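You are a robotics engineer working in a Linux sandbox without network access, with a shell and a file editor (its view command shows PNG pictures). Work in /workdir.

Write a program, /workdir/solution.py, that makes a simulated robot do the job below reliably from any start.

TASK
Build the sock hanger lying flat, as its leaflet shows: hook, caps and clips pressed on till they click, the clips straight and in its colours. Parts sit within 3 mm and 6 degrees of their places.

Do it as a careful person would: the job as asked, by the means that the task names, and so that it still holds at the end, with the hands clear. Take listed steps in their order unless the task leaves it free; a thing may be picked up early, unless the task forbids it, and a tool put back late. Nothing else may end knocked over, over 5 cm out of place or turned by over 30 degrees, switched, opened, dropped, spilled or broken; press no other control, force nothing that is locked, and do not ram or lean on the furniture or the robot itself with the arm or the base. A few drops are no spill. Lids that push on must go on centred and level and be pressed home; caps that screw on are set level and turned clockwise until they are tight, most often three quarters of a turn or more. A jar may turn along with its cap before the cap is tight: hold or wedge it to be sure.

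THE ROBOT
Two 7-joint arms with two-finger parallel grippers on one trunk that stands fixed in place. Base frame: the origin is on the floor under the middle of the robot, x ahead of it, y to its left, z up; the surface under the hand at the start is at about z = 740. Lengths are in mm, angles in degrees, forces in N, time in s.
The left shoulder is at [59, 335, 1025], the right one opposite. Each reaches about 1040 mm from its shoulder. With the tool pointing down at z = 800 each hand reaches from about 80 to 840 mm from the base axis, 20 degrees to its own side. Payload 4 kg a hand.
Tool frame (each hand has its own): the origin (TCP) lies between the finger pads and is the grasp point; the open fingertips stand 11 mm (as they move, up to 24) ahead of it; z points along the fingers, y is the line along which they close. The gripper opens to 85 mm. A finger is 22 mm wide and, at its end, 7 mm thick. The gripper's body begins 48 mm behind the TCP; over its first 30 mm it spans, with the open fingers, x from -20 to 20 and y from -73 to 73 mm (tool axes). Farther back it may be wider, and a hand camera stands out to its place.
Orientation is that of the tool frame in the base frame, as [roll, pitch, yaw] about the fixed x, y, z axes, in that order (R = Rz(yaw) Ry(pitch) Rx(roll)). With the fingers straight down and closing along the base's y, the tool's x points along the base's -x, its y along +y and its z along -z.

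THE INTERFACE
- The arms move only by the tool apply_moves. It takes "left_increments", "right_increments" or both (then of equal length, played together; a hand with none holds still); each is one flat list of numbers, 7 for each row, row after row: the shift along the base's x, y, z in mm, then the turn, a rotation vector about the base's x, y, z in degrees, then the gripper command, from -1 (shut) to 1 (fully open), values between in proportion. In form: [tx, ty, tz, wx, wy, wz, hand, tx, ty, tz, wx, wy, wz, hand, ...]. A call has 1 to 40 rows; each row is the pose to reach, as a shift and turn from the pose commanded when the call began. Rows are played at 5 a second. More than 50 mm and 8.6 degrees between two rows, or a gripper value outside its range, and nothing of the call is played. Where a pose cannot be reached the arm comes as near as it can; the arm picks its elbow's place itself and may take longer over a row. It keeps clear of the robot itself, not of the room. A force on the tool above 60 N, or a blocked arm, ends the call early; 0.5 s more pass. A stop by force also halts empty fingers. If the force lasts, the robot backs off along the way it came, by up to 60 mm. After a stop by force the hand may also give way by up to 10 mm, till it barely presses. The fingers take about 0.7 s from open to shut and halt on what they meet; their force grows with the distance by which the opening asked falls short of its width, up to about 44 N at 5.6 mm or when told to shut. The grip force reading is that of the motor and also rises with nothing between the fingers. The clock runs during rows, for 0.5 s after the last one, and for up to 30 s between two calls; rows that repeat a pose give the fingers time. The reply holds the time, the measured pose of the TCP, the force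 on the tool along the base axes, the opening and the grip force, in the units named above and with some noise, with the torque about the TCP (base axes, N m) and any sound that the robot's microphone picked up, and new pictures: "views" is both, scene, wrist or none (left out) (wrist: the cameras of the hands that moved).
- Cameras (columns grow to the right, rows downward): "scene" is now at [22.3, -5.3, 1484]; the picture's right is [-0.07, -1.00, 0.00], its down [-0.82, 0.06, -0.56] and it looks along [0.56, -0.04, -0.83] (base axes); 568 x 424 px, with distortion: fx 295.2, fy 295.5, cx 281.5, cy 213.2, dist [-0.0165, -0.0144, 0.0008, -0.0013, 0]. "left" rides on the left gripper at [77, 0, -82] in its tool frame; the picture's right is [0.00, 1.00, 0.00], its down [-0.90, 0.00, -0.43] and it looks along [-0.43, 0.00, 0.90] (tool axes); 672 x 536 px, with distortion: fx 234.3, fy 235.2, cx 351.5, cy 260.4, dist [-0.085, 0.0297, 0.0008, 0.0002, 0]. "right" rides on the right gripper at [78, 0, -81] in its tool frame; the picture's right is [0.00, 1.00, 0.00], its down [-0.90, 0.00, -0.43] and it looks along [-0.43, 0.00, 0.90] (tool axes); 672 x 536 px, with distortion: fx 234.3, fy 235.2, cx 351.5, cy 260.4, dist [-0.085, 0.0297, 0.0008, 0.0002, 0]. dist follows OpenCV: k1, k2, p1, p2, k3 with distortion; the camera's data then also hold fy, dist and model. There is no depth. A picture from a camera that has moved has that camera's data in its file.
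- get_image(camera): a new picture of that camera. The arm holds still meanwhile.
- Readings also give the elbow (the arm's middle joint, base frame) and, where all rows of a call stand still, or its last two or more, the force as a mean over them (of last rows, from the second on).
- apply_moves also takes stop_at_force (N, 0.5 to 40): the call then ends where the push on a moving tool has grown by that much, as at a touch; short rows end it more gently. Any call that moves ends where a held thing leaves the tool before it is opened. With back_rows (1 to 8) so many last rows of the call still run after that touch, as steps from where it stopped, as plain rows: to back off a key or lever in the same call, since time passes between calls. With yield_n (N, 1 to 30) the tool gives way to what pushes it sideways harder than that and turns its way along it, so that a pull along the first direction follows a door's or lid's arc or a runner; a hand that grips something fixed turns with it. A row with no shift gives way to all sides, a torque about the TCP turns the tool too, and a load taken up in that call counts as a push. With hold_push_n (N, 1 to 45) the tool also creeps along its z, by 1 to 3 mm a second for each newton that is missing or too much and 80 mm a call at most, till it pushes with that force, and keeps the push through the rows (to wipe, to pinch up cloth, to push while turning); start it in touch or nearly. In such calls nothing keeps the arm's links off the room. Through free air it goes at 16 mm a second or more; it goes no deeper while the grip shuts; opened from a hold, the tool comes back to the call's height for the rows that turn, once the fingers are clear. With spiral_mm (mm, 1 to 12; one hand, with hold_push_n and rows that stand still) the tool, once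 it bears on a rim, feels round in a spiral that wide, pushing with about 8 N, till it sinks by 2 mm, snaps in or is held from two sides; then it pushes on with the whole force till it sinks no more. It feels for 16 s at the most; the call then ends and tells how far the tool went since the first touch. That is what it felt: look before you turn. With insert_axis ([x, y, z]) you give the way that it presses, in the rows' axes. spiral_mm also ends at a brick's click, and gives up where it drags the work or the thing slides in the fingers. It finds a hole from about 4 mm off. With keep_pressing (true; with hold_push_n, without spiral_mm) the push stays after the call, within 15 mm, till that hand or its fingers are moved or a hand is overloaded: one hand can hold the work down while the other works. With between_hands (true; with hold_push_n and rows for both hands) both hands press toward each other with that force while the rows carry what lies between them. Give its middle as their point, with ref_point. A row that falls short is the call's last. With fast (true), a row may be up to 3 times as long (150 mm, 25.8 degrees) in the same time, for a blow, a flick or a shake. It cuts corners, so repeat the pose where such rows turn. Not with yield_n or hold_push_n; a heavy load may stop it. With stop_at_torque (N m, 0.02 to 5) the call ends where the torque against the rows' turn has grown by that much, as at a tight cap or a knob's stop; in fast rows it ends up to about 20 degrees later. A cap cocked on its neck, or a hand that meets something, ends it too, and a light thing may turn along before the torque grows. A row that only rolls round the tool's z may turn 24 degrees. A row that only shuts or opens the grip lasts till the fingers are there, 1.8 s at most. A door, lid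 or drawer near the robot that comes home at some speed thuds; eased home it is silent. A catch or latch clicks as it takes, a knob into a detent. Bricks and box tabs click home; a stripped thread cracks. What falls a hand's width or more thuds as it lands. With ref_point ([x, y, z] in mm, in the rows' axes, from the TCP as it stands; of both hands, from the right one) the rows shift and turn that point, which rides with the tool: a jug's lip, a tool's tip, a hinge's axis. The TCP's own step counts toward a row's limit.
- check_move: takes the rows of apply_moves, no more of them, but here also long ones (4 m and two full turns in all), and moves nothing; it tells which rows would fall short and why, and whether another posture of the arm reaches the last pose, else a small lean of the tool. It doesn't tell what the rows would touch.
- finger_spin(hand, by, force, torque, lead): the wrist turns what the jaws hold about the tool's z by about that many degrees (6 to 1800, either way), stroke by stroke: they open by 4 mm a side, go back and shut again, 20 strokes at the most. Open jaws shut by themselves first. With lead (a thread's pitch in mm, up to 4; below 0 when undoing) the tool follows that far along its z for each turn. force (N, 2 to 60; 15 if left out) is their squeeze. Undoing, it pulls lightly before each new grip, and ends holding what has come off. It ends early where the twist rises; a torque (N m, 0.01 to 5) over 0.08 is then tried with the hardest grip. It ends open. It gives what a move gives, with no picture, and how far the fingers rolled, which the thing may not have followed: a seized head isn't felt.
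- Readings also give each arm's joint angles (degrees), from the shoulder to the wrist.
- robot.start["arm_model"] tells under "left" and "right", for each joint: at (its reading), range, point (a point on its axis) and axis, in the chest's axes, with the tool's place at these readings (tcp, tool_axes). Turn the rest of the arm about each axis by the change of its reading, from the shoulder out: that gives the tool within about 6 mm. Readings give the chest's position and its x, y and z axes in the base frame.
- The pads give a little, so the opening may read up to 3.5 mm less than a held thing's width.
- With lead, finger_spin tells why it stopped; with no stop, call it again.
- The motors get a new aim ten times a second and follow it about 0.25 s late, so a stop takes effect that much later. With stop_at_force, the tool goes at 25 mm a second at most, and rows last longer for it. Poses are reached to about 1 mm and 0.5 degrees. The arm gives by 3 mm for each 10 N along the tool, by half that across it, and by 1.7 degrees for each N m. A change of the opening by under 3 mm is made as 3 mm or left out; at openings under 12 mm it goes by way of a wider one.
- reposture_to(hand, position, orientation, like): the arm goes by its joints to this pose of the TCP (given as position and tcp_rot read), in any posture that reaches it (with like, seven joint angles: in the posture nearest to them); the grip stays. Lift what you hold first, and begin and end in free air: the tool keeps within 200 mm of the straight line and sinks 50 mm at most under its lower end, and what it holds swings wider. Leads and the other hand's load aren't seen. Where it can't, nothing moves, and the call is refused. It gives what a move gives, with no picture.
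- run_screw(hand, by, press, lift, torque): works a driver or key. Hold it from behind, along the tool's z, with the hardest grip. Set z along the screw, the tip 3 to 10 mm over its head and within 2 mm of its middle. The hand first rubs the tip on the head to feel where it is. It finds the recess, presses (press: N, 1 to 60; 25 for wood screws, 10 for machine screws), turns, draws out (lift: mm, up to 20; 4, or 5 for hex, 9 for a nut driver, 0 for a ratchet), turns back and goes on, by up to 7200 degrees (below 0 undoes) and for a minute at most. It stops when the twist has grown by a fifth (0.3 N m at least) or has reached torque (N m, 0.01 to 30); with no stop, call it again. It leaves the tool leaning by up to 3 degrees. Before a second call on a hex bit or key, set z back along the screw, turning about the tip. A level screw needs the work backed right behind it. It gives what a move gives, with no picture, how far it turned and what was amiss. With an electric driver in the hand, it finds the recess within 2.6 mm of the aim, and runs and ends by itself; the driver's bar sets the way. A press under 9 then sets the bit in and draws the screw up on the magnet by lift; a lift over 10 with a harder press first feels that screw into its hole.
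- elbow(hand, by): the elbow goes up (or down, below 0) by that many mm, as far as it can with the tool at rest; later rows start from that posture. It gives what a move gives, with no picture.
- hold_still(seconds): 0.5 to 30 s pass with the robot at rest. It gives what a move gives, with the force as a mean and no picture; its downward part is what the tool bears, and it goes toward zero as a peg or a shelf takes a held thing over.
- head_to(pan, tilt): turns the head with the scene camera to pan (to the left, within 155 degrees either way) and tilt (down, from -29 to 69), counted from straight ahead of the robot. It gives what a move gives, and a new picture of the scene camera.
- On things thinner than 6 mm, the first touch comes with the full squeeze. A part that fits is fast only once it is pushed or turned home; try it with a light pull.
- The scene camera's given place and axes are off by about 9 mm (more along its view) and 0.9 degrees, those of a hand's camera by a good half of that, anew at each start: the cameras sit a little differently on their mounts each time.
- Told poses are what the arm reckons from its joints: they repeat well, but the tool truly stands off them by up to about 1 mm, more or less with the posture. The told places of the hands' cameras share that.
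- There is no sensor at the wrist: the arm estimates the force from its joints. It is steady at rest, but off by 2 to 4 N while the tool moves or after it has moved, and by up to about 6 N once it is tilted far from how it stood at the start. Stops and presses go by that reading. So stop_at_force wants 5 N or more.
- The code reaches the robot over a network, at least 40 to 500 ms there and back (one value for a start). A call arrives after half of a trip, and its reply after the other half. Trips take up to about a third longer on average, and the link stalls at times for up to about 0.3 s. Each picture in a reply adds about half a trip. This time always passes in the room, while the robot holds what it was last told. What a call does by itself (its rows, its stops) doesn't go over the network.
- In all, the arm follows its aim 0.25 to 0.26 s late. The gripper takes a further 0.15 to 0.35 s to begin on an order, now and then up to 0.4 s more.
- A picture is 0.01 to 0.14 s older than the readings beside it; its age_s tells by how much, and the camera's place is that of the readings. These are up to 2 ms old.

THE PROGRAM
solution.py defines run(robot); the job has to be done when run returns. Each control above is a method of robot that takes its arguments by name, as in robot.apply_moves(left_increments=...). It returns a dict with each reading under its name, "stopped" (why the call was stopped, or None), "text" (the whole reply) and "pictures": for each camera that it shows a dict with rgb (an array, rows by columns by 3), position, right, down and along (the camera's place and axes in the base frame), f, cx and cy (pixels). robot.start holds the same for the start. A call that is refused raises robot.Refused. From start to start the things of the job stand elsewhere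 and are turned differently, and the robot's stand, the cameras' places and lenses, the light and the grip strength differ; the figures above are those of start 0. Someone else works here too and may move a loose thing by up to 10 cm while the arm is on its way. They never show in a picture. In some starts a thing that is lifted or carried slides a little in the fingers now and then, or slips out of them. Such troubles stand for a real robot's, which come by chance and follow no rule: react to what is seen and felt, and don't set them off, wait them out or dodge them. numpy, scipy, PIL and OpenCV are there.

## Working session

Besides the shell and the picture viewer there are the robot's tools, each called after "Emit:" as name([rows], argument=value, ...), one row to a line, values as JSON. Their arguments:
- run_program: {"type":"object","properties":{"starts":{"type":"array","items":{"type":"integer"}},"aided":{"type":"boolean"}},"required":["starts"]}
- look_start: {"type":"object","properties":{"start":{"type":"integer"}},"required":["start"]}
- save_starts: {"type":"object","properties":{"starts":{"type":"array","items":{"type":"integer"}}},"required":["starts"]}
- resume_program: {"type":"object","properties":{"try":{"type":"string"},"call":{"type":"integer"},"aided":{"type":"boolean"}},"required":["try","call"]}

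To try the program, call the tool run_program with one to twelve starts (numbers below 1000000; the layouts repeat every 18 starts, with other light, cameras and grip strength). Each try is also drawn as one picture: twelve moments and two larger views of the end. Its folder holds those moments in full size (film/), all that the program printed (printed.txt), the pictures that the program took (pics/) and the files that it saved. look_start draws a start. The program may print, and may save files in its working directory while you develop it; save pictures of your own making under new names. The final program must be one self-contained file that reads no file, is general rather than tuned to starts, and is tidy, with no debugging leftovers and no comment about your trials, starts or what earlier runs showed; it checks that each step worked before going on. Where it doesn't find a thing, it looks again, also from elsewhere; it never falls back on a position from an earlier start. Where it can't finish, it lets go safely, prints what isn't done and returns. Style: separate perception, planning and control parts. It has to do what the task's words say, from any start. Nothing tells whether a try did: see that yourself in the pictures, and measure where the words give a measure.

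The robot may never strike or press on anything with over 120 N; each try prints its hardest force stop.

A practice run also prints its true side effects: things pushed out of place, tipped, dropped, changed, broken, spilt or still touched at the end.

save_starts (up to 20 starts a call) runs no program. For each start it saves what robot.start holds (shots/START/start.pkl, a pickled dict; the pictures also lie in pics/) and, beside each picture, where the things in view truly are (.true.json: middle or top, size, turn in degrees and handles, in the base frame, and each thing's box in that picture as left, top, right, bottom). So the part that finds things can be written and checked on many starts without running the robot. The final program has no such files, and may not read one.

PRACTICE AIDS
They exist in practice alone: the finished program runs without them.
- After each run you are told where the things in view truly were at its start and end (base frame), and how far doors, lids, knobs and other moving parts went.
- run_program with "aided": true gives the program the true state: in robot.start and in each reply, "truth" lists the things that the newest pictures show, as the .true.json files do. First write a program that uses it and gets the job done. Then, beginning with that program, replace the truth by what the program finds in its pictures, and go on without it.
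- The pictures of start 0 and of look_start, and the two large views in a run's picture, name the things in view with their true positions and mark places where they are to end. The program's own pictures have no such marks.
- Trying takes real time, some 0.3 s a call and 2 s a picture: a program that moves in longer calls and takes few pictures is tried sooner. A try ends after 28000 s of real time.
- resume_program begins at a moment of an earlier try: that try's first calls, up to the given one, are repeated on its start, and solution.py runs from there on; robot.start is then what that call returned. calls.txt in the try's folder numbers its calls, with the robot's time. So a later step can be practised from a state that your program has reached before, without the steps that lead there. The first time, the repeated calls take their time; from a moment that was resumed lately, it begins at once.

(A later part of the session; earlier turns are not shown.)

```bash
cd /workdir && ./lg 026_start35 1 150 | grep -v "seat the \(bar\|hook\|frame's clip [1-4]\)" | cut -c1-150
```

```text
< next_plan Nudge(right blue clip r0 [634.8 -59.6 h-1.5] s0.00 tool[576.8 -58.1 786.6 y-1.5 p-0.0 r-0.0] ([ 0.4 14.99 0. ], [ -0.4 -14.99 -0. ], [0. 0
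> look_at blue clip r0 [634.8 -59.6 h-1.5] s0.00 -1.53
 #1 1056s r 2 [582.2 -58.9 838.2 y-1.5 p11.7 r-0.1] F [ 2. -0. -0.] w84.8
 #2 picture 003_right
 track frame 0.93 [649.2 38.0 h-0.2] moved [2.3 0.2 0.0 h-0.3]
 track bar 0.88 [554.4 36.0 h-0.2] moved [0.5 0.5 0.0 h0.2]
 seat the frame's clip 5 [0.1 0.2 0.0 h-0.0]
 seat the frame's clip 6 [0.1 -0.0 0.0 h0.2]
 observe view3 [592.82 -58.52 755.95] 110 (0.2s)
 fresh blue clip r0 [636.8 -56.3 h0.1] s0.81 moved [2.01 3.38 0. ]
< next_plan Nudge(right blue clip r0 [636.8 -56.3 h0.1] s0.81 tool[578.8 -56.4 786.6 y0.1 p0.0 r-0.0] ([-0.03 15. 0. ], [ 0.03 -15. -0. ], [0. 0. 0.])
> nudge Nudge(right blue clip r0 [636.8 -56.3 h0.1] s0.81 tool[578.8 -56.4 786.6 y0.1 p0.0 r-0.0] ([-0.03 15. 0. ], [ 0.03 -15. -0. ], [0. 0. 0.]))
 #3 1059s r 6 [578.5 -56.8 800.3 y0.1 p0.0 r0.1] F [1. 1. 2.] w0.0
 #4 1062s r 14 [579.2 -56.5 786.2 y0.1 p0.0 r0.1] F [2. 1. 1.] w0.0 s8 STOP es on the row's line, as far along as the tool got
 #5 1067s r 24 [580.6 -58.3 786.2 y-0.1 p0.2 r-0.2] F [ 2. -0. 8.] w0.0 H8
 #6 1068s r 3 [578.8 -56.8 810.2 y0.0 p-0.0 r-0.2] F [ 2. -0. 1.] w0.0
< next_plan Nudge(right blue clip r0 [636.8 -56.3 h0.1] s0.81 tool[592.8 -56.3 786.6 y0.1 p0.0 r-0.0] ([-0.03 17. 0. ], [ 0.03 -17. -0. ], [0. 0. 0.])
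> look_at blue clip r0 [636.8 -56.3 h0.1] s0.81 0.10
 #7 1070s r 3 [583.9 -55.0 836.9 y0.0 p11.8 r0.2] F [2. 2. 1.] w84.8
 #8 picture 009_right
 track frame 0.88 [648.8 30.5 h-0.3] moved [-0.3 -7.5 0.0 h-0.0]
 track bar 0.89 [554.1 35.7 h-0.3] moved [-0.4 -0.3 0.0 h-0.1]
 seat the frame's clip 5 [-0.1 0.1 0.0 h0.4]
 seat the frame's clip 6 [0.1 -0.2 0.0 h0.4]
 observe view9 [594.82 -56.34 755.95] 110 (0.3s)
 fresh blue clip r0 [637.3 -56.6 h0.1] s0.81 moved [ 0.44 -0.34 0. ]
< next_plan Nudge(right blue clip r0 [637.3 -56.6 h0.1] s0.81 tool[593.3 -56.7 786.6 y0.1 p0.0 r-0.0] ([-0.04 17. 0. ], [ 0.04 -17. -0. ], [0. 0. 0.])
> nudge Nudge(right blue clip r0 [637.3 -56.6 h0.1] s0.81 tool[593.3 -56.7 786.6 y0.1 p0.0 r-0.0] ([-0.04 17. 0. ], [ 0.04 -17. -0. ], [0. 0. 0.]))
 #9 1074s r 6 [593.1 -56.5 799.3 y0.2 p0.0 r-0.2] F [2. 3. 2.] w0.0
 #10 1076s r 14 [593.4 -56.2 786.4 y0.2 p0.0 r-0.2] F [2. 1. 2.] w0.0 s8 STOP es on the row's line, as far along as the tool got
 #11 1082s r 27 [594.6 -58.3 786.4 y0.1 p0.3 r-0.0] F [ 2. -2. 8.] w0.0 H8
 #12 1084s r 3 [592.7 -56.6 810.5 y0.2 p0.2 r0.1] F [3. 3. 1.] w0.0
< next_plan Nudge(right blue clip r0 [637.3 -56.6 h0.1] s0.81 tool[613.3 -56.7 786.6 y0.1 p0.0 r-0.0] ([-0.04 19. 0. ], [ 0.04 -19. -0. ], [0. 0. 0.])
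> look_at blue clip r0 [637.3 -56.6 h0.1] s0.81 0.12
 #13 1085s r 3 [583.6 -55.4 836.3 y0.0 p11.9 r0.2] F [1. 2. 1.] w78.8
 #14 picture 015_right
 track frame 0.94 [650.0 29.8 h-0.3] moved [1.2 -0.6 0.0 h-0.0]
 track bar 0.91 [554.6 35.8 h-0.3] moved [0.5 0.2 0.0 h0.0]
 seat the frame's clip 5 [0.1 0.2 0.0 h0.5]
 seat the frame's clip 6 [0.0 -0.2 0.0 h0.4]
 observe view15 [595.25 -56.69 755.95] 110 (0.2s)
 fresh blue clip r0 [639.0 -57.1 h0.1] s0.81 moved [ 1.8 -0.52 0. ]
< next_plan Nudge(right blue clip r0 [639.0 -57.1 h0.1] s0.81 tool[615.0 -57.2 786.6 y0.1 p-0.0 r-0.0] ([-0.05 19. 0. ], [ 0.05 -19. -0. ], [0. 0. 0.]
> nudge Nudge(right blue clip r0 [639.0 -57.1 h0.1] s0.81 tool[615.0 -57.2 786.6 y0.1 p-0.0 r-0.0] ([-0.05 19. 0. ], [ 0.05 -19. -0. ], [0. 0. 0.]))
 #15 1089s r 6 [615.0 -57.2 799.3 y0.3 p-0.4 r0.0] F [1. 2. 3.] w0.0
 #16 1092s r 14 [616.0 -56.7 786.5 y0.2 p-0.2 r-0.0] F [2. 2. 3.] w0.0 s8 STOP es on the row's line, as far along as the tool got
 #17 1098s r 28 [616.6 -58.4 786.2 y0.1 p0.2 r-0.1] F [ 1. -1. 8.] w0.0 H8
 #18 1099s r 3 [614.6 -56.4 810.4 y0.2 p-0.0 r0.1] F [1. 1. 0.] w0.0
< next_plan Nudge(right blue clip r0 [639.0 -57.1 h0.1] s0.81 tool[581.0 -57.3 786.6 y0.1 p-0.0 r-0.0] ([-0.05 21. 0. ], [ 0.05 -21. -0. ], [0. 0. 0.]
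> look_at blue clip r0 [639.0 -57.1 h0.1] s0.81 0.15
 #19 1101s r 3 [585.9 -56.8 836.4 y0.2 p12.1 r-0.1] F [1. 2. 2.] w71.5
 #20 picture 021_right
 track frame 0.94 [651.1 28.1 h-0.3] moved [1.2 -1.7 0.0 h-0.0]
 track bar 0.90 [554.6 35.3 h-0.2] moved [-0.0 -0.5 0.0 h0.1]
 seat the frame's clip 5 [0.0 0.2 0.0 h0.4]
 seat the frame's clip 6 [0.0 -0.2 0.0 h0.4]
 observe view21 [597.05 -57.23 755.95] 110 (0.2s)
 fresh blue clip r0 [639.6 -58.9 h0.1] s0.82 moved [ 0.57 -1.81 0. ]
< next_plan Nudge(right blue clip r0 [639.6 -58.9 h0.1] s0.82 tool[581.6 -59.1 786.6 y0.1 p-0.0 r-0.0] ([-0.05 21. 0. ], [ 0.05 -21. -0. ], [0. 0. 0.]
> nudge Nudge(right blue clip r0 [639.6 -58.9 h0.1] s0.82 tool[581.6 -59.1 786.6 y0.1 p-0.0 r-0.0] ([-0.05 21. 0. ], [ 0.05 -21. -0. ], [0. 0. 0.]))
 #21 1104s r 6 [580.9 -59.0 799.3 y0.4 p0.0 r0.0] F [2. 2. 1.] w0.0
 #22 1107s r 14 [581.9 -58.3 786.3 y0.4 p0.0 r0.0] F [1. 3. 2.] w0.0 s8 STOP es on the row's line, as far along as the tool got
 #23 1114s r 31 [583.4 -60.4 786.3 y-0.2 p0.1 r-0.3] F [ 1. -0. 7.] w0.0 H8
 #24 1115s r 3 [581.4 -58.7 810.8 y0.0 p-0.1 r-0.1] F [1. 1. 1.] w0.0
< next_plan Nudge(right blue clip r0 [639.6 -58.9 h0.1] s0.82 tool[595.6 -59.0 786.6 y0.1 p-0.0 r-0.0] ([-0.06 23. 0. ], [ 0.06 -23. -0. ], [0. 0. 0.]
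> look_at blue clip r0 [639.6 -58.9 h0.1] s0.82 0.14
 #25 1117s r 3 [586.2 -58.3 836.4 y0.3 p11.7 r0.2] F [2. 2. 0.] w85.6
 #26 picture 027_right
 track frame 0.93 [651.8 27.2 h0.2] moved [0.6 -0.9 0.0 h0.5]
 track bar 0.89 [555.8 36.0 h0.2] moved [1.3 0.7 0.0 h0.3]
 seat the frame's clip 5 [-0.1 0.3 0.0 h0.8]
 seat the frame's clip 6 [0.1 -0.2 0.0 h0.4]
 observe view27 [597.62 -59.04 755.95] 110 (0.2s)
 fresh blue clip r0 [641.6 -60.2 h-0.7] s0.83 moved [ 1.94 -1.29 0. ]
< next_plan Nudge(right blue clip r0 [641.6 -60.2 h-0.7] s0.83 tool[597.6 -59.7 786.6 y-0.7 p-0.0 r-0.0] ([ 0.29 23. 0. ], [ -0.29 -23. -0. ], [0. 0. 
> nudge Nudge(right blue clip r0 [641.6 -60.2 h-0.7] s0.83 tool[597.6 -59.7 786.6 y-0.7 p-0.0 r-0.0] ([ 0.29 23. 0. ], [ -0.29 -23. -0. ], [0. 0. 0.])
 #27 1120s r 6 [597.4 -58.9 800.0 y-0.7 p0.1 r0.1] F [2. 1. 1.] w0.0
 #28 1123s r 14 [597.3 -59.1 786.3 y-0.7 p0.1 r0.1] F [2. 2. 1.] w0.0 s8 STOP es on the row's line, as far along as the tool got
 #29 1130s r 32 [599.3 -61.4 786.4 y-0.8 p0.3 r0.0] F [ 3. -2. 8.] w0.0 H8
 #30 1132s r 3 [597.1 -59.2 810.6 y-0.7 p0.1 r0.1] F [2. 2. 1.] w0.0
> search ([599.56 -59.7 755.95]) <function Builder.search.<locals>.<lambda> at 0x7fcb1c588b80>
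 #31 1134s r 3 [598.4 -59.4 874.4 y-0.1 p11.8 r0.2] F [2. 2. 1.] w85.2
 #32 picture 033_right
 track frame 0.94 [652.8 26.3 h0.8] moved [1.0 -0.8 0.0 h0.5]
 track bar 0.91 [557.5 36.7 h0.7] moved [1.7 0.6 0.0 h0.5]
 seat the frame's clip 5 [-0.1 -0.1 0.0 h0.6]
 seat the frame's clip 6 [0.0 -0.4 0.0 h0.4]
 observe view33 [599.56 -59.7 755.95] 170 (0.3s)
 fresh blue clip r0 [643.4 -61.4 h-0.8] s0.84 moved [ 1.8 -1.22 0. ]
 #33 1139s r 13 [248.9 -399.0 999.1 y0.3 p-0.0 r-0.2] F [2. 1. 2.] w85.2
 #34 1142s l 12 [490.4 35.2 870.2 y0.2 p11.8 r-0.1] F [ 1. -0. -2.] w84.8
 #35 picture 036_left
 track frame 0.91 [652.8 24.9 h0.6] moved [0.0 -1.5 0.0 h-0.1]
 track bar 0.98 [556.8 35.4 h0.6] moved [-0.7 -1.3 0.0 h-0.1]
 seat the frame's clip 5 [0.7 -0.6 0.0 h0.9]
 seat the frame's clip 6 [0.6 -0.6 0.0 h0.3]
```

```bash
cd /workdir && wc -l src/*.py && cat build.sh && cat ed.py && cat rs.py && cat src/00_head.py src/10_parts.py
```

```text
    88 src/00_head.py
   204 src/10_parts.py
   257 src/20_view.py
   149 src/24_layout.py
   263 src/26_find.py
   213 src/30_scene.py
   228 src/40_kinematics.py
   454 src/44_plan.py
   152 src/60_arm.py
   170 src/62_scout.py
   252 src/64_handler.py
   127 src/70_job.py
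  2557 total
#!/bin/bash
# build.sh [final] [extra python lines]
cd /workdir
cat src/*.py > solution.py
if [ "$1" != final ]; then
  cat wrap/dev_wrap.py >> solution.py
  [ -n "$1" ] && printf '%s\n' "$1" >> solution.py
fi
python3 -c "import ast;ast.parse(open('solution.py').read())" && wc -l solution.py
def sub(path, old, new, count=1):
    path='/workdir/'+path; s=open(path).read(); assert old in s, (path, old[:60]); open(path,'w').write(s.replace(old,new,count))
def between(path, first, last, new):
    path='/workdir/'+path; s=open(path).read(); a=s.index(first); b=s.index(last,a) if last else len(s); open(path,'w').write(s[:a]+new+s[b:])
HEAD,KIT,VIEW,LAY,FIND,S,KIN,P,A,SC,H,J=['src/'+n+'.py' for n in '00_head 10_parts 20_view 24_layout 26_find 30_scene 40_kinematics 44_plan 60_arm 62_scout 64_handler 70_job'.split()]
W='wrap/dev_wrap.py'
"""rs.py RUN CALL [extra] : solution.py that takes up the state of the last picture up to CALL"""
import sys,pickle,glob,base64,subprocess
d=sorted(glob.glob(f'runs/*{sys.argv[1]}*'))[-1]; call=int(sys.argv[2]); L=pickle.load(open(d+'/looks.pkl','rb'))
looks=[l for l in L['looks'] if l['n']<=call+1]
state=dict(start={k:L['start'][k] for k in ('arm_model','chest position')},scene=looks[-1]['scene'],side=looks[-1]['side'],
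  cams={s:[(l['mount'],l['cast']) for l in looks if l['side']==s][-1] for s in ('left','right')})
subprocess.run(['./build.sh','MOST_TROUBLES = 8; MOST_STEPS = 60'])
open('solution.py','a').write(f"STATE = pickle.loads(__import__('base64').b64decode({base64.b64encode(pickle.dumps(state))!r}))\n"+open('wrap/resume.py').read()+(open(sys.argv[3]).read() if len(sys.argv)>3 else ''))
"""Builds the sock hanger that the leaflet shows, with the two hand cameras as the only eyes.

Lengths are in mm, angles in degrees, forces in N. A pose is a 4 x 4 matrix.
"""
import itertools
from dataclasses import dataclass, field, replace
from functools import cached_property, lru_cache

import cv2
import numpy as np
from scipy.spatial import ConvexHull, cKDTree
from scipy.spatial.transform import Rotation


# ======================================================================================
# Geometry
# ======================================================================================

SIDES = ('left', 'right')
UP = np.array([0.0, 0.0, 1.0])


def shift(x=0.0, y=0.0, z=0.0):
    pose = np.eye(4)
    pose[:3, 3] = x, y, z
    return pose


def turn(x=0.0, y=0.0, z=0.0):
    """The pose that turns by a rotation vector."""
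    pose = np.eye(4)
    pose[:3, :3] = cv2.Rodrigues(np.radians([x, y, z]).astype(float))[0]
    return pose


def rotation_vector(pose):
    return Rotation.from_matrix(pose[:3, :3]).as_rotvec(degrees=True)


def inverse(pose):
    return np.linalg.inv(pose)


def apply(pose, points):
    return np.asarray(points, float) @ pose[:3, :3].T + pose[:3, 3]


def place_of(pose):
    return pose[:3, 3].copy()


def at_height(pose, z):
    return shift(z=z - pose[2, 3]) @ pose


def turned_about(pose, point, vector):
    return shift(*point) @ turn(*vector) @ shift(*-np.asarray(point)) @ pose


def halfway(first, second):
    middle = (place_of(first) + place_of(second)) / 2
    return turned_about(shift(*middle - place_of(first)) @ first, middle, rotation_vector(second @ inverse(first)) / 2)


def heading(pose):
    """The turn of a pose about the vertical, whatever its tilt."""
    return np.degrees(np.arctan2(pose[1, 0] - pose[0, 1], pose[0, 0] + pose[1, 1]))


def wrap(angle):
    return (angle + 180.0) % 360.0 - 180.0


def distance(a, b):
    """The level distance between two poses."""
    return float(np.hypot(*(a[:2, 3] - b[:2, 3])))


DOWN = turn(x=180)


def tool_axes(yaw=0.0, pitch=0.0, roll=0.0):
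    """Fingers down, the camera toward yaw; pitch leans the fingertips toward the camera's side."""
    return turn(z=yaw) @ turn(y=-pitch) @ turn(x=roll) @ DOWN


class Trouble(Exception):
    """A step did not go as planned."""


# ======================================================================================
# The kit. A part's x points toward the hook's end of the finished hanger, its z up from
# its underside. A shape is a list of convex solids, each given by its corners.
# ======================================================================================

def prism(outline, bottom, top):
    return [np.array([[x, y, z] for z in {bottom, top} for x, y in outline], float)]


def box(x0, x1, y0, y1, bottom, top):
    return prism(list(itertools.product((x0, x1), (y0, y1))), bottom, top)


def arc(x, y, radius, angles):
    return [(x + radius * np.cos(a), y + radius * np.sin(a)) for a in np.radians(angles)]


def disc(x, y, radius, bottom, top):
    return prism(arc(x, y, radius, np.arange(0, 360, 15)), bottom, top)


def ring(x, y, inner, outer, bottom, top, first=0.0, last=360.0):
    angles = np.linspace(first, last, 19)
    return [prism(arc(x, y, inner, pair) + arc(x, y, outer, pair), bottom, top)[0]
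            for pair in zip(angles, angles[1:])]


def beam(start, end, width, bottom, top):
    """A straight strip in short lengths, so that it can bend with the lens."""
    start, end = np.array(start, float), np.array(end, float)
    length = np.linalg.norm(end - start)
    across = np.array([start[1] - end[1], end[0] - start[0]]) * width / 2 / length
    stations = np.linspace(start, end, int(length // 25) + 2)
    return [prism([a - across, a + across, b - across, b + across], bottom, top)[0]
            for a, b in zip(stations, stations[1:])]


def mirrored(shape):
    return shape + [solid * [1, -1, 1] for solid in shape]


RAIL_WIDTH, RAIL_HEIGHT = 18.0, 10.0
CLIP_PINS = np.linspace(115, -115, 6)  # along a rail, from left to right
END_PINS = (150.0, -150.0)
SHORT_PIN_TOP, END_PIN_TOP = 18.0, 23.0
APEX = 48.0
RAIL_SPACING = 96.0
FRAME_ON_BOARD = 30.0  # ahead of the board's middle: there the whole hanger lies on the board
CAP_SEAT = 15.0
CLIP_COLOURS = ('red', 'yellow', 'blue')


def rail(bottom):
    return beam((0, -160), (0, 160), RAIL_WIDTH, bottom, RAIL_HEIGHT)


def triangle(bottom):
    struts = mirrored(beam((2.4, 148), (48.15, 8), 11.65, bottom, RAIL_HEIGHT))
    return rail(bottom) + struts + disc(APEX, 0, 12, bottom, RAIL_HEIGHT)


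RAIL_PINS = ([disc(0, y, 3, RAIL_HEIGHT, SHORT_PIN_TOP)[0] for y in CLIP_PINS]
             + [disc(0, y, 3, RAIL_HEIGHT, END_PIN_TOP)[0] for y in END_PINS])
BARE_PIN = disc(0, 0, 3, -0.5, END_PIN_TOP - CAP_SEAT)  # what a link leaves free, in the axes of the cap's seat
FACES = {'frame': triangle(RAIL_HEIGHT), 'bar': rail(RAIL_HEIGHT) + disc(9, 0, 9, RAIL_HEIGHT, RAIL_HEIGHT)}
FACE_SEEMS_LOWER = 0.85  # than it is, since its lit edges are rounded
SHAPES = {
    'frame': triangle(0) + RAIL_PINS + disc(APEX, 0, 3, RAIL_HEIGHT, SHORT_PIN_TOP),
    'bar': rail(0) + disc(9, 0, 9, 0, RAIL_HEIGHT) + RAIL_PINS,
    'hook': (ring(0, 0, 3.4, 7.5, 10, 14) + box(5, 15, -4, 4, 10, 14) + box(14.5, 33, -6, 6, 0, 14)
             + ring(52, 0, 17.7, 25.8, 0, 14, -180, 100)),
    'link': (ring(48, 0, 3.4, 9, 0, 4.5) + ring(-48, 0, 3.4, 9, 0, 4.5) + beam((-43, 0), (43, 0), 12, 0, 4.5)
             + box(-24, 24, -6, 6, 4.5, 13)),
    'clip': (ring(0, 0, 3.4, 7.5, 10, 14) + box(-44, -5, -2.2, 2.2, 10, 14)
             + prism([(-75, -5.3), (-75, 5.3), (-60.5, -7.9), (-60.5, 7.9), (-44, -7.2), (-44, 7.2)], 0, 14)
             + mirrored(prism([(-44, 2.2), (-44, 7.2), (-13, 5.4), (-13, 9.3)], 0, 14))),
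    'cap': [np.vstack(disc(0, 0, 8, 0, 9.8) + disc(0, 0, 6.2, 11.5, 11.5) + disc(0, 0, 3, 12, 12))],
}
HULLS = {kind: (corners := np.vstack(shape))[ConvexHull(corners).vertices] for kind, shape in SHAPES.items()}
MIDDLES = {'frame': (10, 0, 5), 'bar': (0, 0, 5), 'hook': (44, 0, 7), 'link': (0, 0, 5),
           'clip': (-42, 0, 7), 'cap': (0, 0, 6)}
RESTS = {  # the turns after which a part lies still; the first is the right way up
    'frame': [turn()],
    'bar': [turn(), turn(y=90), turn(y=-90)],
    'hook': [turn(), turn(x=180)],
    'link': [turn(), turn(x=111), turn(x=180)],
    'clip': [turn(), turn(x=90), turn(x=-90), turn(x=180)],
    'cap': [turn(), turn(y=90), turn(y=180)],
}


def cloud(shape, step=1.5):
    """Points along the edges and across the faces of a shape."""
    points = []
    for solid in shape:
        for a, b in itertools.combinations(solid, 2):
            points.append(np.linspace(a, b, int(np.linalg.norm(b - a) / step) + 2))
    points = np.vstack(points)
    return points[np.unique(np.round(points / step), axis=0, return_index=True)[1]]


CLOUDS = {kind: cloud(shape) for kind, shape in SHAPES.items()}


def lying(kind, rest, x, y, yaw, level):
    """The pose of a part that lies on a level surface with its middle over x, y."""
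    pose = turn(z=yaw) @ RESTS[kind][rest] @ shift(*-np.array(MIDDLES[kind], float))
    return shift(x, y, level - apply(pose, HULLS[kind])[:, 2].min()) @ pose


@dataclass(eq=False)
class Part:
    kind: str
    colour: str
    pose: np.ndarray
    rest: int = 0  # which of RESTS it lies in
    score: float = 0.0  # how well it matched the picture
    handled: int = 0  # how often it was taken up
    failures: int = 0  # how often something went wrong with it
    misses: int = 0  # how often the fingers failed to take it as it lies now
    nudges: int = 0  # how often it was slid along to make room for them
    slot: 'Slot' = None  # the one on whose pin it was put
    doubted: bool = False  # it may not lie as it seems to, so it is laid down afresh before it is mounted

    @property
    def middle(self):
        return apply(self.pose, MIDDLES[self.kind])

    @property
    def lean(self):
        """Its pose without the turn of its rest."""
        return self.pose @ inverse(RESTS[self.kind][self.rest])

    @property
    def yaw(self):
        return heading(self.lean)

    @property
    def tilt(self):
        return np.degrees(np.arccos(min(1.0, self.lean[2, 2])))

    @property
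    def hemmed_in(self):
        """Whether the fingers have shown that they don't get at it as it lies."""
        return self.misses >= 2

    @property
    def name(self):
        return f'{self.colour} {self.kind}'


@dataclass(eq=False)
class Slot:
    """A part's place in the finished hanger."""
    kind: str
    colour: str
    base: str  # what it sits on
    seat: np.ndarray  # its pose in the axes of that
    name: str
    filled: bool = False
    askew: float = 0.0  # by how much its hook or clip was seen to have swung about the pin
    turns: int = 0  # how often its part was straightened


def building_steps(frame_colours, bar_colours):
    """The leaflet's steps in their order, each as the slots that it fills."""
    ends = list(zip(SIDES, END_PINS))
    return [
        [Slot('frame', 'white', 'board', shift(FRAME_ON_BOARD), 'the frame')],
        [Slot('hook', 'teal', 'frame', shift(APEX), 'the hook')],
        [Slot('bar', 'teal', 'frame', shift(-RAIL_SPACING), 'the bar')],
        [Slot('link', 'grey', 'frame', shift(-RAIL_SPACING / 2, y, RAIL_HEIGHT), f'the {side} link')
         for side, y in ends],
        [Slot('cap', 'black', base, shift(0, y, CAP_SEAT), f"the {base}'s {side} cap")
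         for base in ('frame', 'bar') for side, y in ends],
        *([Slot('clip', colour, base, shift(0, y), f"the {base}'s clip {number}")
           for number, (colour, y) in enumerate(zip(colours, CLIP_PINS), 1)]
          for base, colours in (('frame', frame_colours), ('bar', bar_colours)))]


BOARD_DEPTH, BOARD_WIDTH, BOARD_THICKNESS = 340.0, 880.0, 9.0
BOARD = [box(x, x + 34, y, y + 40, 0, 0)[0] for x in np.arange(-170, 170, 34) for y in np.arange(-440, 440, 40)]
TABLE_HEIGHT, TABLE_WIDTH = 740.0, 1240.0
LEAFLET_WIDTH, LEAFLET_HEIGHT, LEAFLET_LEAN = 420.0, 297.0, 30.0
FULL_OPENING = 85.0


def finger_reach(width):
    """How far the fingertips stand ahead of the grasp point."""
    return 24 - 57 + np.sqrt(57 ** 2 - (width / 2 - 6) ** 2)


def hand_shape(width):
    """The gripper as its own camera sees it."""
    half, tip = width / 2, finger_reach(width)
    finger = (box(-11, 11, half, half + 7.5, tip - 38, tip)
              + [np.array([[x, y, z] for x in (-12, 12)
                           for y, z in ((half + 2, tip - 18), (half + 9, tip - 18), (half + 2, tip - 45),
                                        (half + 30, tip - 45), (half + 30, tip - 56))])]
              + [np.array([[x, y, z] for x in (-20, 20)
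                           for y, z in ((half, tip - 41), (half + 32, tip - 48), (6, -85), (75, -85))])])
    return mirrored(finger) + box(-20, 20, -40, 40, -85, -47)
```

```bash
cd /workdir && cat src/30_scene.py
```

```text
def find_held(view, part):
    """A part as it really lies between the fingers, given how it should."""
    pivot = view.tool @ shift(z=finger_reach(view.width) - 4)
    target, best = (view, SHAPES[part.kind], part.colour, None), None
    spread = [3, 0.5, 1, 0, 0, 0] if part.kind == 'cap' else [3, 0.5, 1, 0.5, 3, 2]
    for slid in (0, -6, 6):
        start = pivot @ shift(slid) @ inverse(pivot) @ part.pose
        pose, found = fit([target], start, pivot, spread, [8, 5, 3, 2, 2])
        if best is None or found > best.score + 0.1:
            best = replace(part, pose=pose, score=found)
        if best.score > 0.7:
            break
    return best


# ======================================================================================
# Perception: what is known of the scene
# ======================================================================================

class Scene:
    """Where the board, the leaflet, the loose parts and the growing hanger are."""

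    def __init__(self, board, rim, frame):
        self.board, self.rim, self.leaflet = board, rim, None
        self.frame, self.bar = Part('frame', 'white', frame), None
        self.loose, self.steps = [self.frame], []
        self.fresh = []  # the loose parts that the last picture showed closely
        self.passed_on = None  # the part that was laid down last

    @property
    def level(self):
        return self.board[2, 3]

    @property
    def slots(self):
        return [slot for step in self.steps for slot in step]

    def missing(self, kind):
        return [slot for slot in self.slots if slot.kind == kind and not slot.filled]

    def lacks(self, kind):
        return not self.steps or bool(self.missing(kind))

    def next_slots(self):
        """The empty slots of the first step that isn't finished."""
        return next((empty for step in self.steps if (empty := [slot for slot in step if not slot.filled])), [])

    @property
    def linked(self):
        return len(self.missing('link')) < len(END_PINS)

    def slot_of(self, kind):
        return next(slot for slot in self.slots if slot.kind == kind)

    def rail(self, kind):
        return {'frame': self.frame, 'bar': self.bar}.get(kind)

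    def place(self, slot):
        return (self.board if slot.base == 'board' else self.rail(slot.base).pose) @ slot.seat

    def offset(self, rail):
        """How the frame or the bar lies in the axes of its place."""
        return inverse(self.place(self.slot_of(rail.kind))) @ rail.pose

    def askew(self, slot):
        """By how much a mounted part has swung about its pin. A link shows it by where the bar is."""
        if slot.kind != 'link' or not slot.filled:
            return slot.askew
        x, y, _ = apply(inverse(self.frame.pose) @ self.bar.pose, [0, slot.seat[1, 3], 0])
        return np.degrees(np.arctan2(slot.seat[1, 3] - y, -x))

    def swung(self, slot):
        """The pose in which a slot's part really lies."""
        pin = [RAIL_SPACING / 2 if slot.kind == 'link' else 0, 0, 0]
        return self.place(slot) @ turned_about(np.eye(4), pin, self.askew(slot) * UP)

    def built(self):
        return [self.rail(slot.kind) or Part(slot.kind, slot.colour, self.swung(slot), slot=slot)
                for slot in self.slots if slot.filled]

    def planned(self):
        """The parts of the finished hanger."""
        poses, parts = {'board': self.board}, []
        for slot in self.slots:
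            settled = slot.kind == 'frame' and slot.filled
            poses[slot.kind] = self.frame.pose if settled else poses[slot.base] @ slot.seat
            parts.append(Part(slot.kind, slot.colour, poses[slot.kind]))
        return parts

    def relief(self, parts):
        return Relief(self.board, self.rim, parts)

    def others(self, part):
        return self.built() + [other for other in self.loose if other is not part]

    def obstacles(self, part, more=()):
        """The relief among which a part is handled; what sits on the frame goes along with that."""
        riders = [] if part is self.frame else self.built()
        return self.relief([*riders, *more, *(other for other in self.loose if other is not part)])

    def fill(self, slot, part):
        slot.filled = True
        if slot.kind == 'bar':
            self.bar = part
        if part in self.loose:
            self.loose.remove(part)

    def loosen(self, rail):
        """Counts the frame or the bar among the loose parts again."""
        self.slot_of(rail.kind).filled, self.bar = False, None if rail is self.bar else self.bar
        self.loose.append(rail)

    def take(self, part):
        self.loose.remove(part)
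        self.fresh = []
        part.handled, part.misses, part.slot = part.handled + 1, 0, None

    def observe(self, view, focus, radius, held=None):
        """Brings the loose parts around a point up to date."""
        def wanted(points):
            return np.linalg.norm((points - focus)[..., :2], axis=-1) < radius

        known = self.built() + ([held] if held else [])
        relief, found = self.relief(self.built()), []
        hidden = grown(view.mask(LEAFLET_STAND, self.leaflet), 6)
        for colour in CLIP_COLOURS + (('teal',) if self.lacks('bar') else ()):
            alike = [part for part in known if part.colour == colour]
            found += find_by_colour(view, relief, colour, wanted, hidden | view.silhouette(alike))
        hidden |= view.silhouette(known + found + [self.frame] + [part for part in self.loose if not wanted(part.middle)])
        for kind, find in (('link', find_links), ('cap', find_caps)):
            if self.lacks(kind):
                found += find(view, relief, wanted, hidden)
                hidden |= view.silhouette(found)
        self.merge(view, focus, [part for part in found if view.share(part) > 0.8])

    def merge(self, view, focus, found):
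        self.fresh = []
        for old in [part for part in self.loose if part is not self.frame]:
            near = [new for new in found if new.name == old.name and np.linalg.norm(new.middle - old.middle) < 30]
            close = np.linalg.norm((old.middle - focus)[:2]) < 50
            if near:
                new = min(near, key=lambda new: np.linalg.norm(new.middle - old.middle))
                found.remove(new)
                if old.kind == 'cap' and old.handled and old.rest == new.rest == 1 and abs(wrap(new.yaw - old.yaw)) > 90:
                    new.pose = turned_about(new.pose, new.middle, 180 * UP)  # its two ends look alike from the side
                old.pose, old.rest, old.score = new.pose, new.rest, new.score
                self.fresh += [old] * bool(close)
            elif close and view.share(old) > 0.8:
                self.loose.remove(old)
        self.loose += found

    def track(self, view, rail, held=None):
        """Follows the frame or the bar as it shifts a little. Returns how well it was seen."""
        load = view.silhouette([held] if held else [], 3)
        hidden = load | view.silhouette([part for part in self.others(rail) if part is not rail], 3)
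        targets = [(view, FACES[rail.kind], FACE_COLOURS[rail.kind], hidden)]
        linked = [slot.seat[1, 3] for slot in self.slots if slot.kind == 'link' and slot.filled]
        for slot in self.slots:
            if slot.kind == 'cap' and slot.base == rail.kind and slot.seat[1, 3] in linked:
                shape, colour = (SHAPES['cap'], 'black') if slot.filled else (BARE_PIN, rail.colour)
                targets.append((view, [apply(slot.seat, solid) for solid in shape], colour, load))
        below = apply(inverse(rail.pose), place_of(view.pose))[1]
        pose, found = fit(targets, rail.pose, rail.pose @ shift(0, below), [3, 3, 1, 0, 0, 1.5], [8, 5, 3, 2, 2])
        if found > 0.5:
            rail.pose = at_height(pose, self.level)
        return found

    def seat_error(self, view, slot):
        """How a mounted part lies in the axes of its place, or None if it isn't seen there."""
        place, swivels = self.place(slot), slot.kind in ('hook', 'clip')
        spread, best, error = [1.5, 1.5, 0, 0, 0, 0 if slot.kind == 'cap' else 6], 0.4, None
        for angle in sorted(range(-63, 64, 9), key=abs) if swivels else (0,):
            start = self.swung(slot) @ turn(z=angle)
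            pose, found = fit([(view, SHAPES[slot.kind], slot.colour, None)], start, start, spread, [8, 5, 3, 2, 2])
            if found > best and (angle == 0 or distance(pose, place) < 3):
                best, error = found + 0.05, inverse(place) @ pose
            if best > 0.7:
                break
        if swivels and error is not None:
            slot.askew = heading(error)
        return error

    def follow_work(self, view):
        """Brings up to date where the rails lie and how the parts on them have swung, as far as a view shows them."""
        for part in self.built():
            if part.kind in FACES:
                self.track(view, part)
            elif part.kind in ('hook', 'clip') and view.share(part) > 0.8:
                self.seat_error(view, part.slot)

    def lies_on_pins(self, view, slot, error):
        """Whether a link lies in its place, with the bar's pin standing up through its eye."""
        if error is None or np.hypot(*error[:2, 3]) > 3.5 or abs(heading(error)) > 4:
            return False
        pin = apply(self.place(slot) @ error, [[[-RAIL_SPACING / 2, 0, z] for z in range(7, 13)]])
        return sample(view.matte('teal'), view.pixels(pin)).mean() > 0.5

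    def locate_work(self, view):
        """Finds the frame and the bar anew in a view from high up. Returns whether they were found."""
        if self.track(view, self.frame) < 0.7:
            pose = find_rail([view], self.board, 'frame', 'white')
            if pose is None:
                return False
            self.frame.pose = pose
        if self.bar and self.track(view, self.bar) < 0.7:
            if not self.linked:
                self.loosen(self.bar)
            else:
                pose = find_rail([view], self.board, 'bar', 'teal', heading(self.frame.pose) + np.arange(-30, 31, 2))
                self.bar.pose = self.bar.pose if pose is None else pose
        return all(self.track(view, rail) > 0.6 for rail in (self.frame, self.bar) if rail)
```

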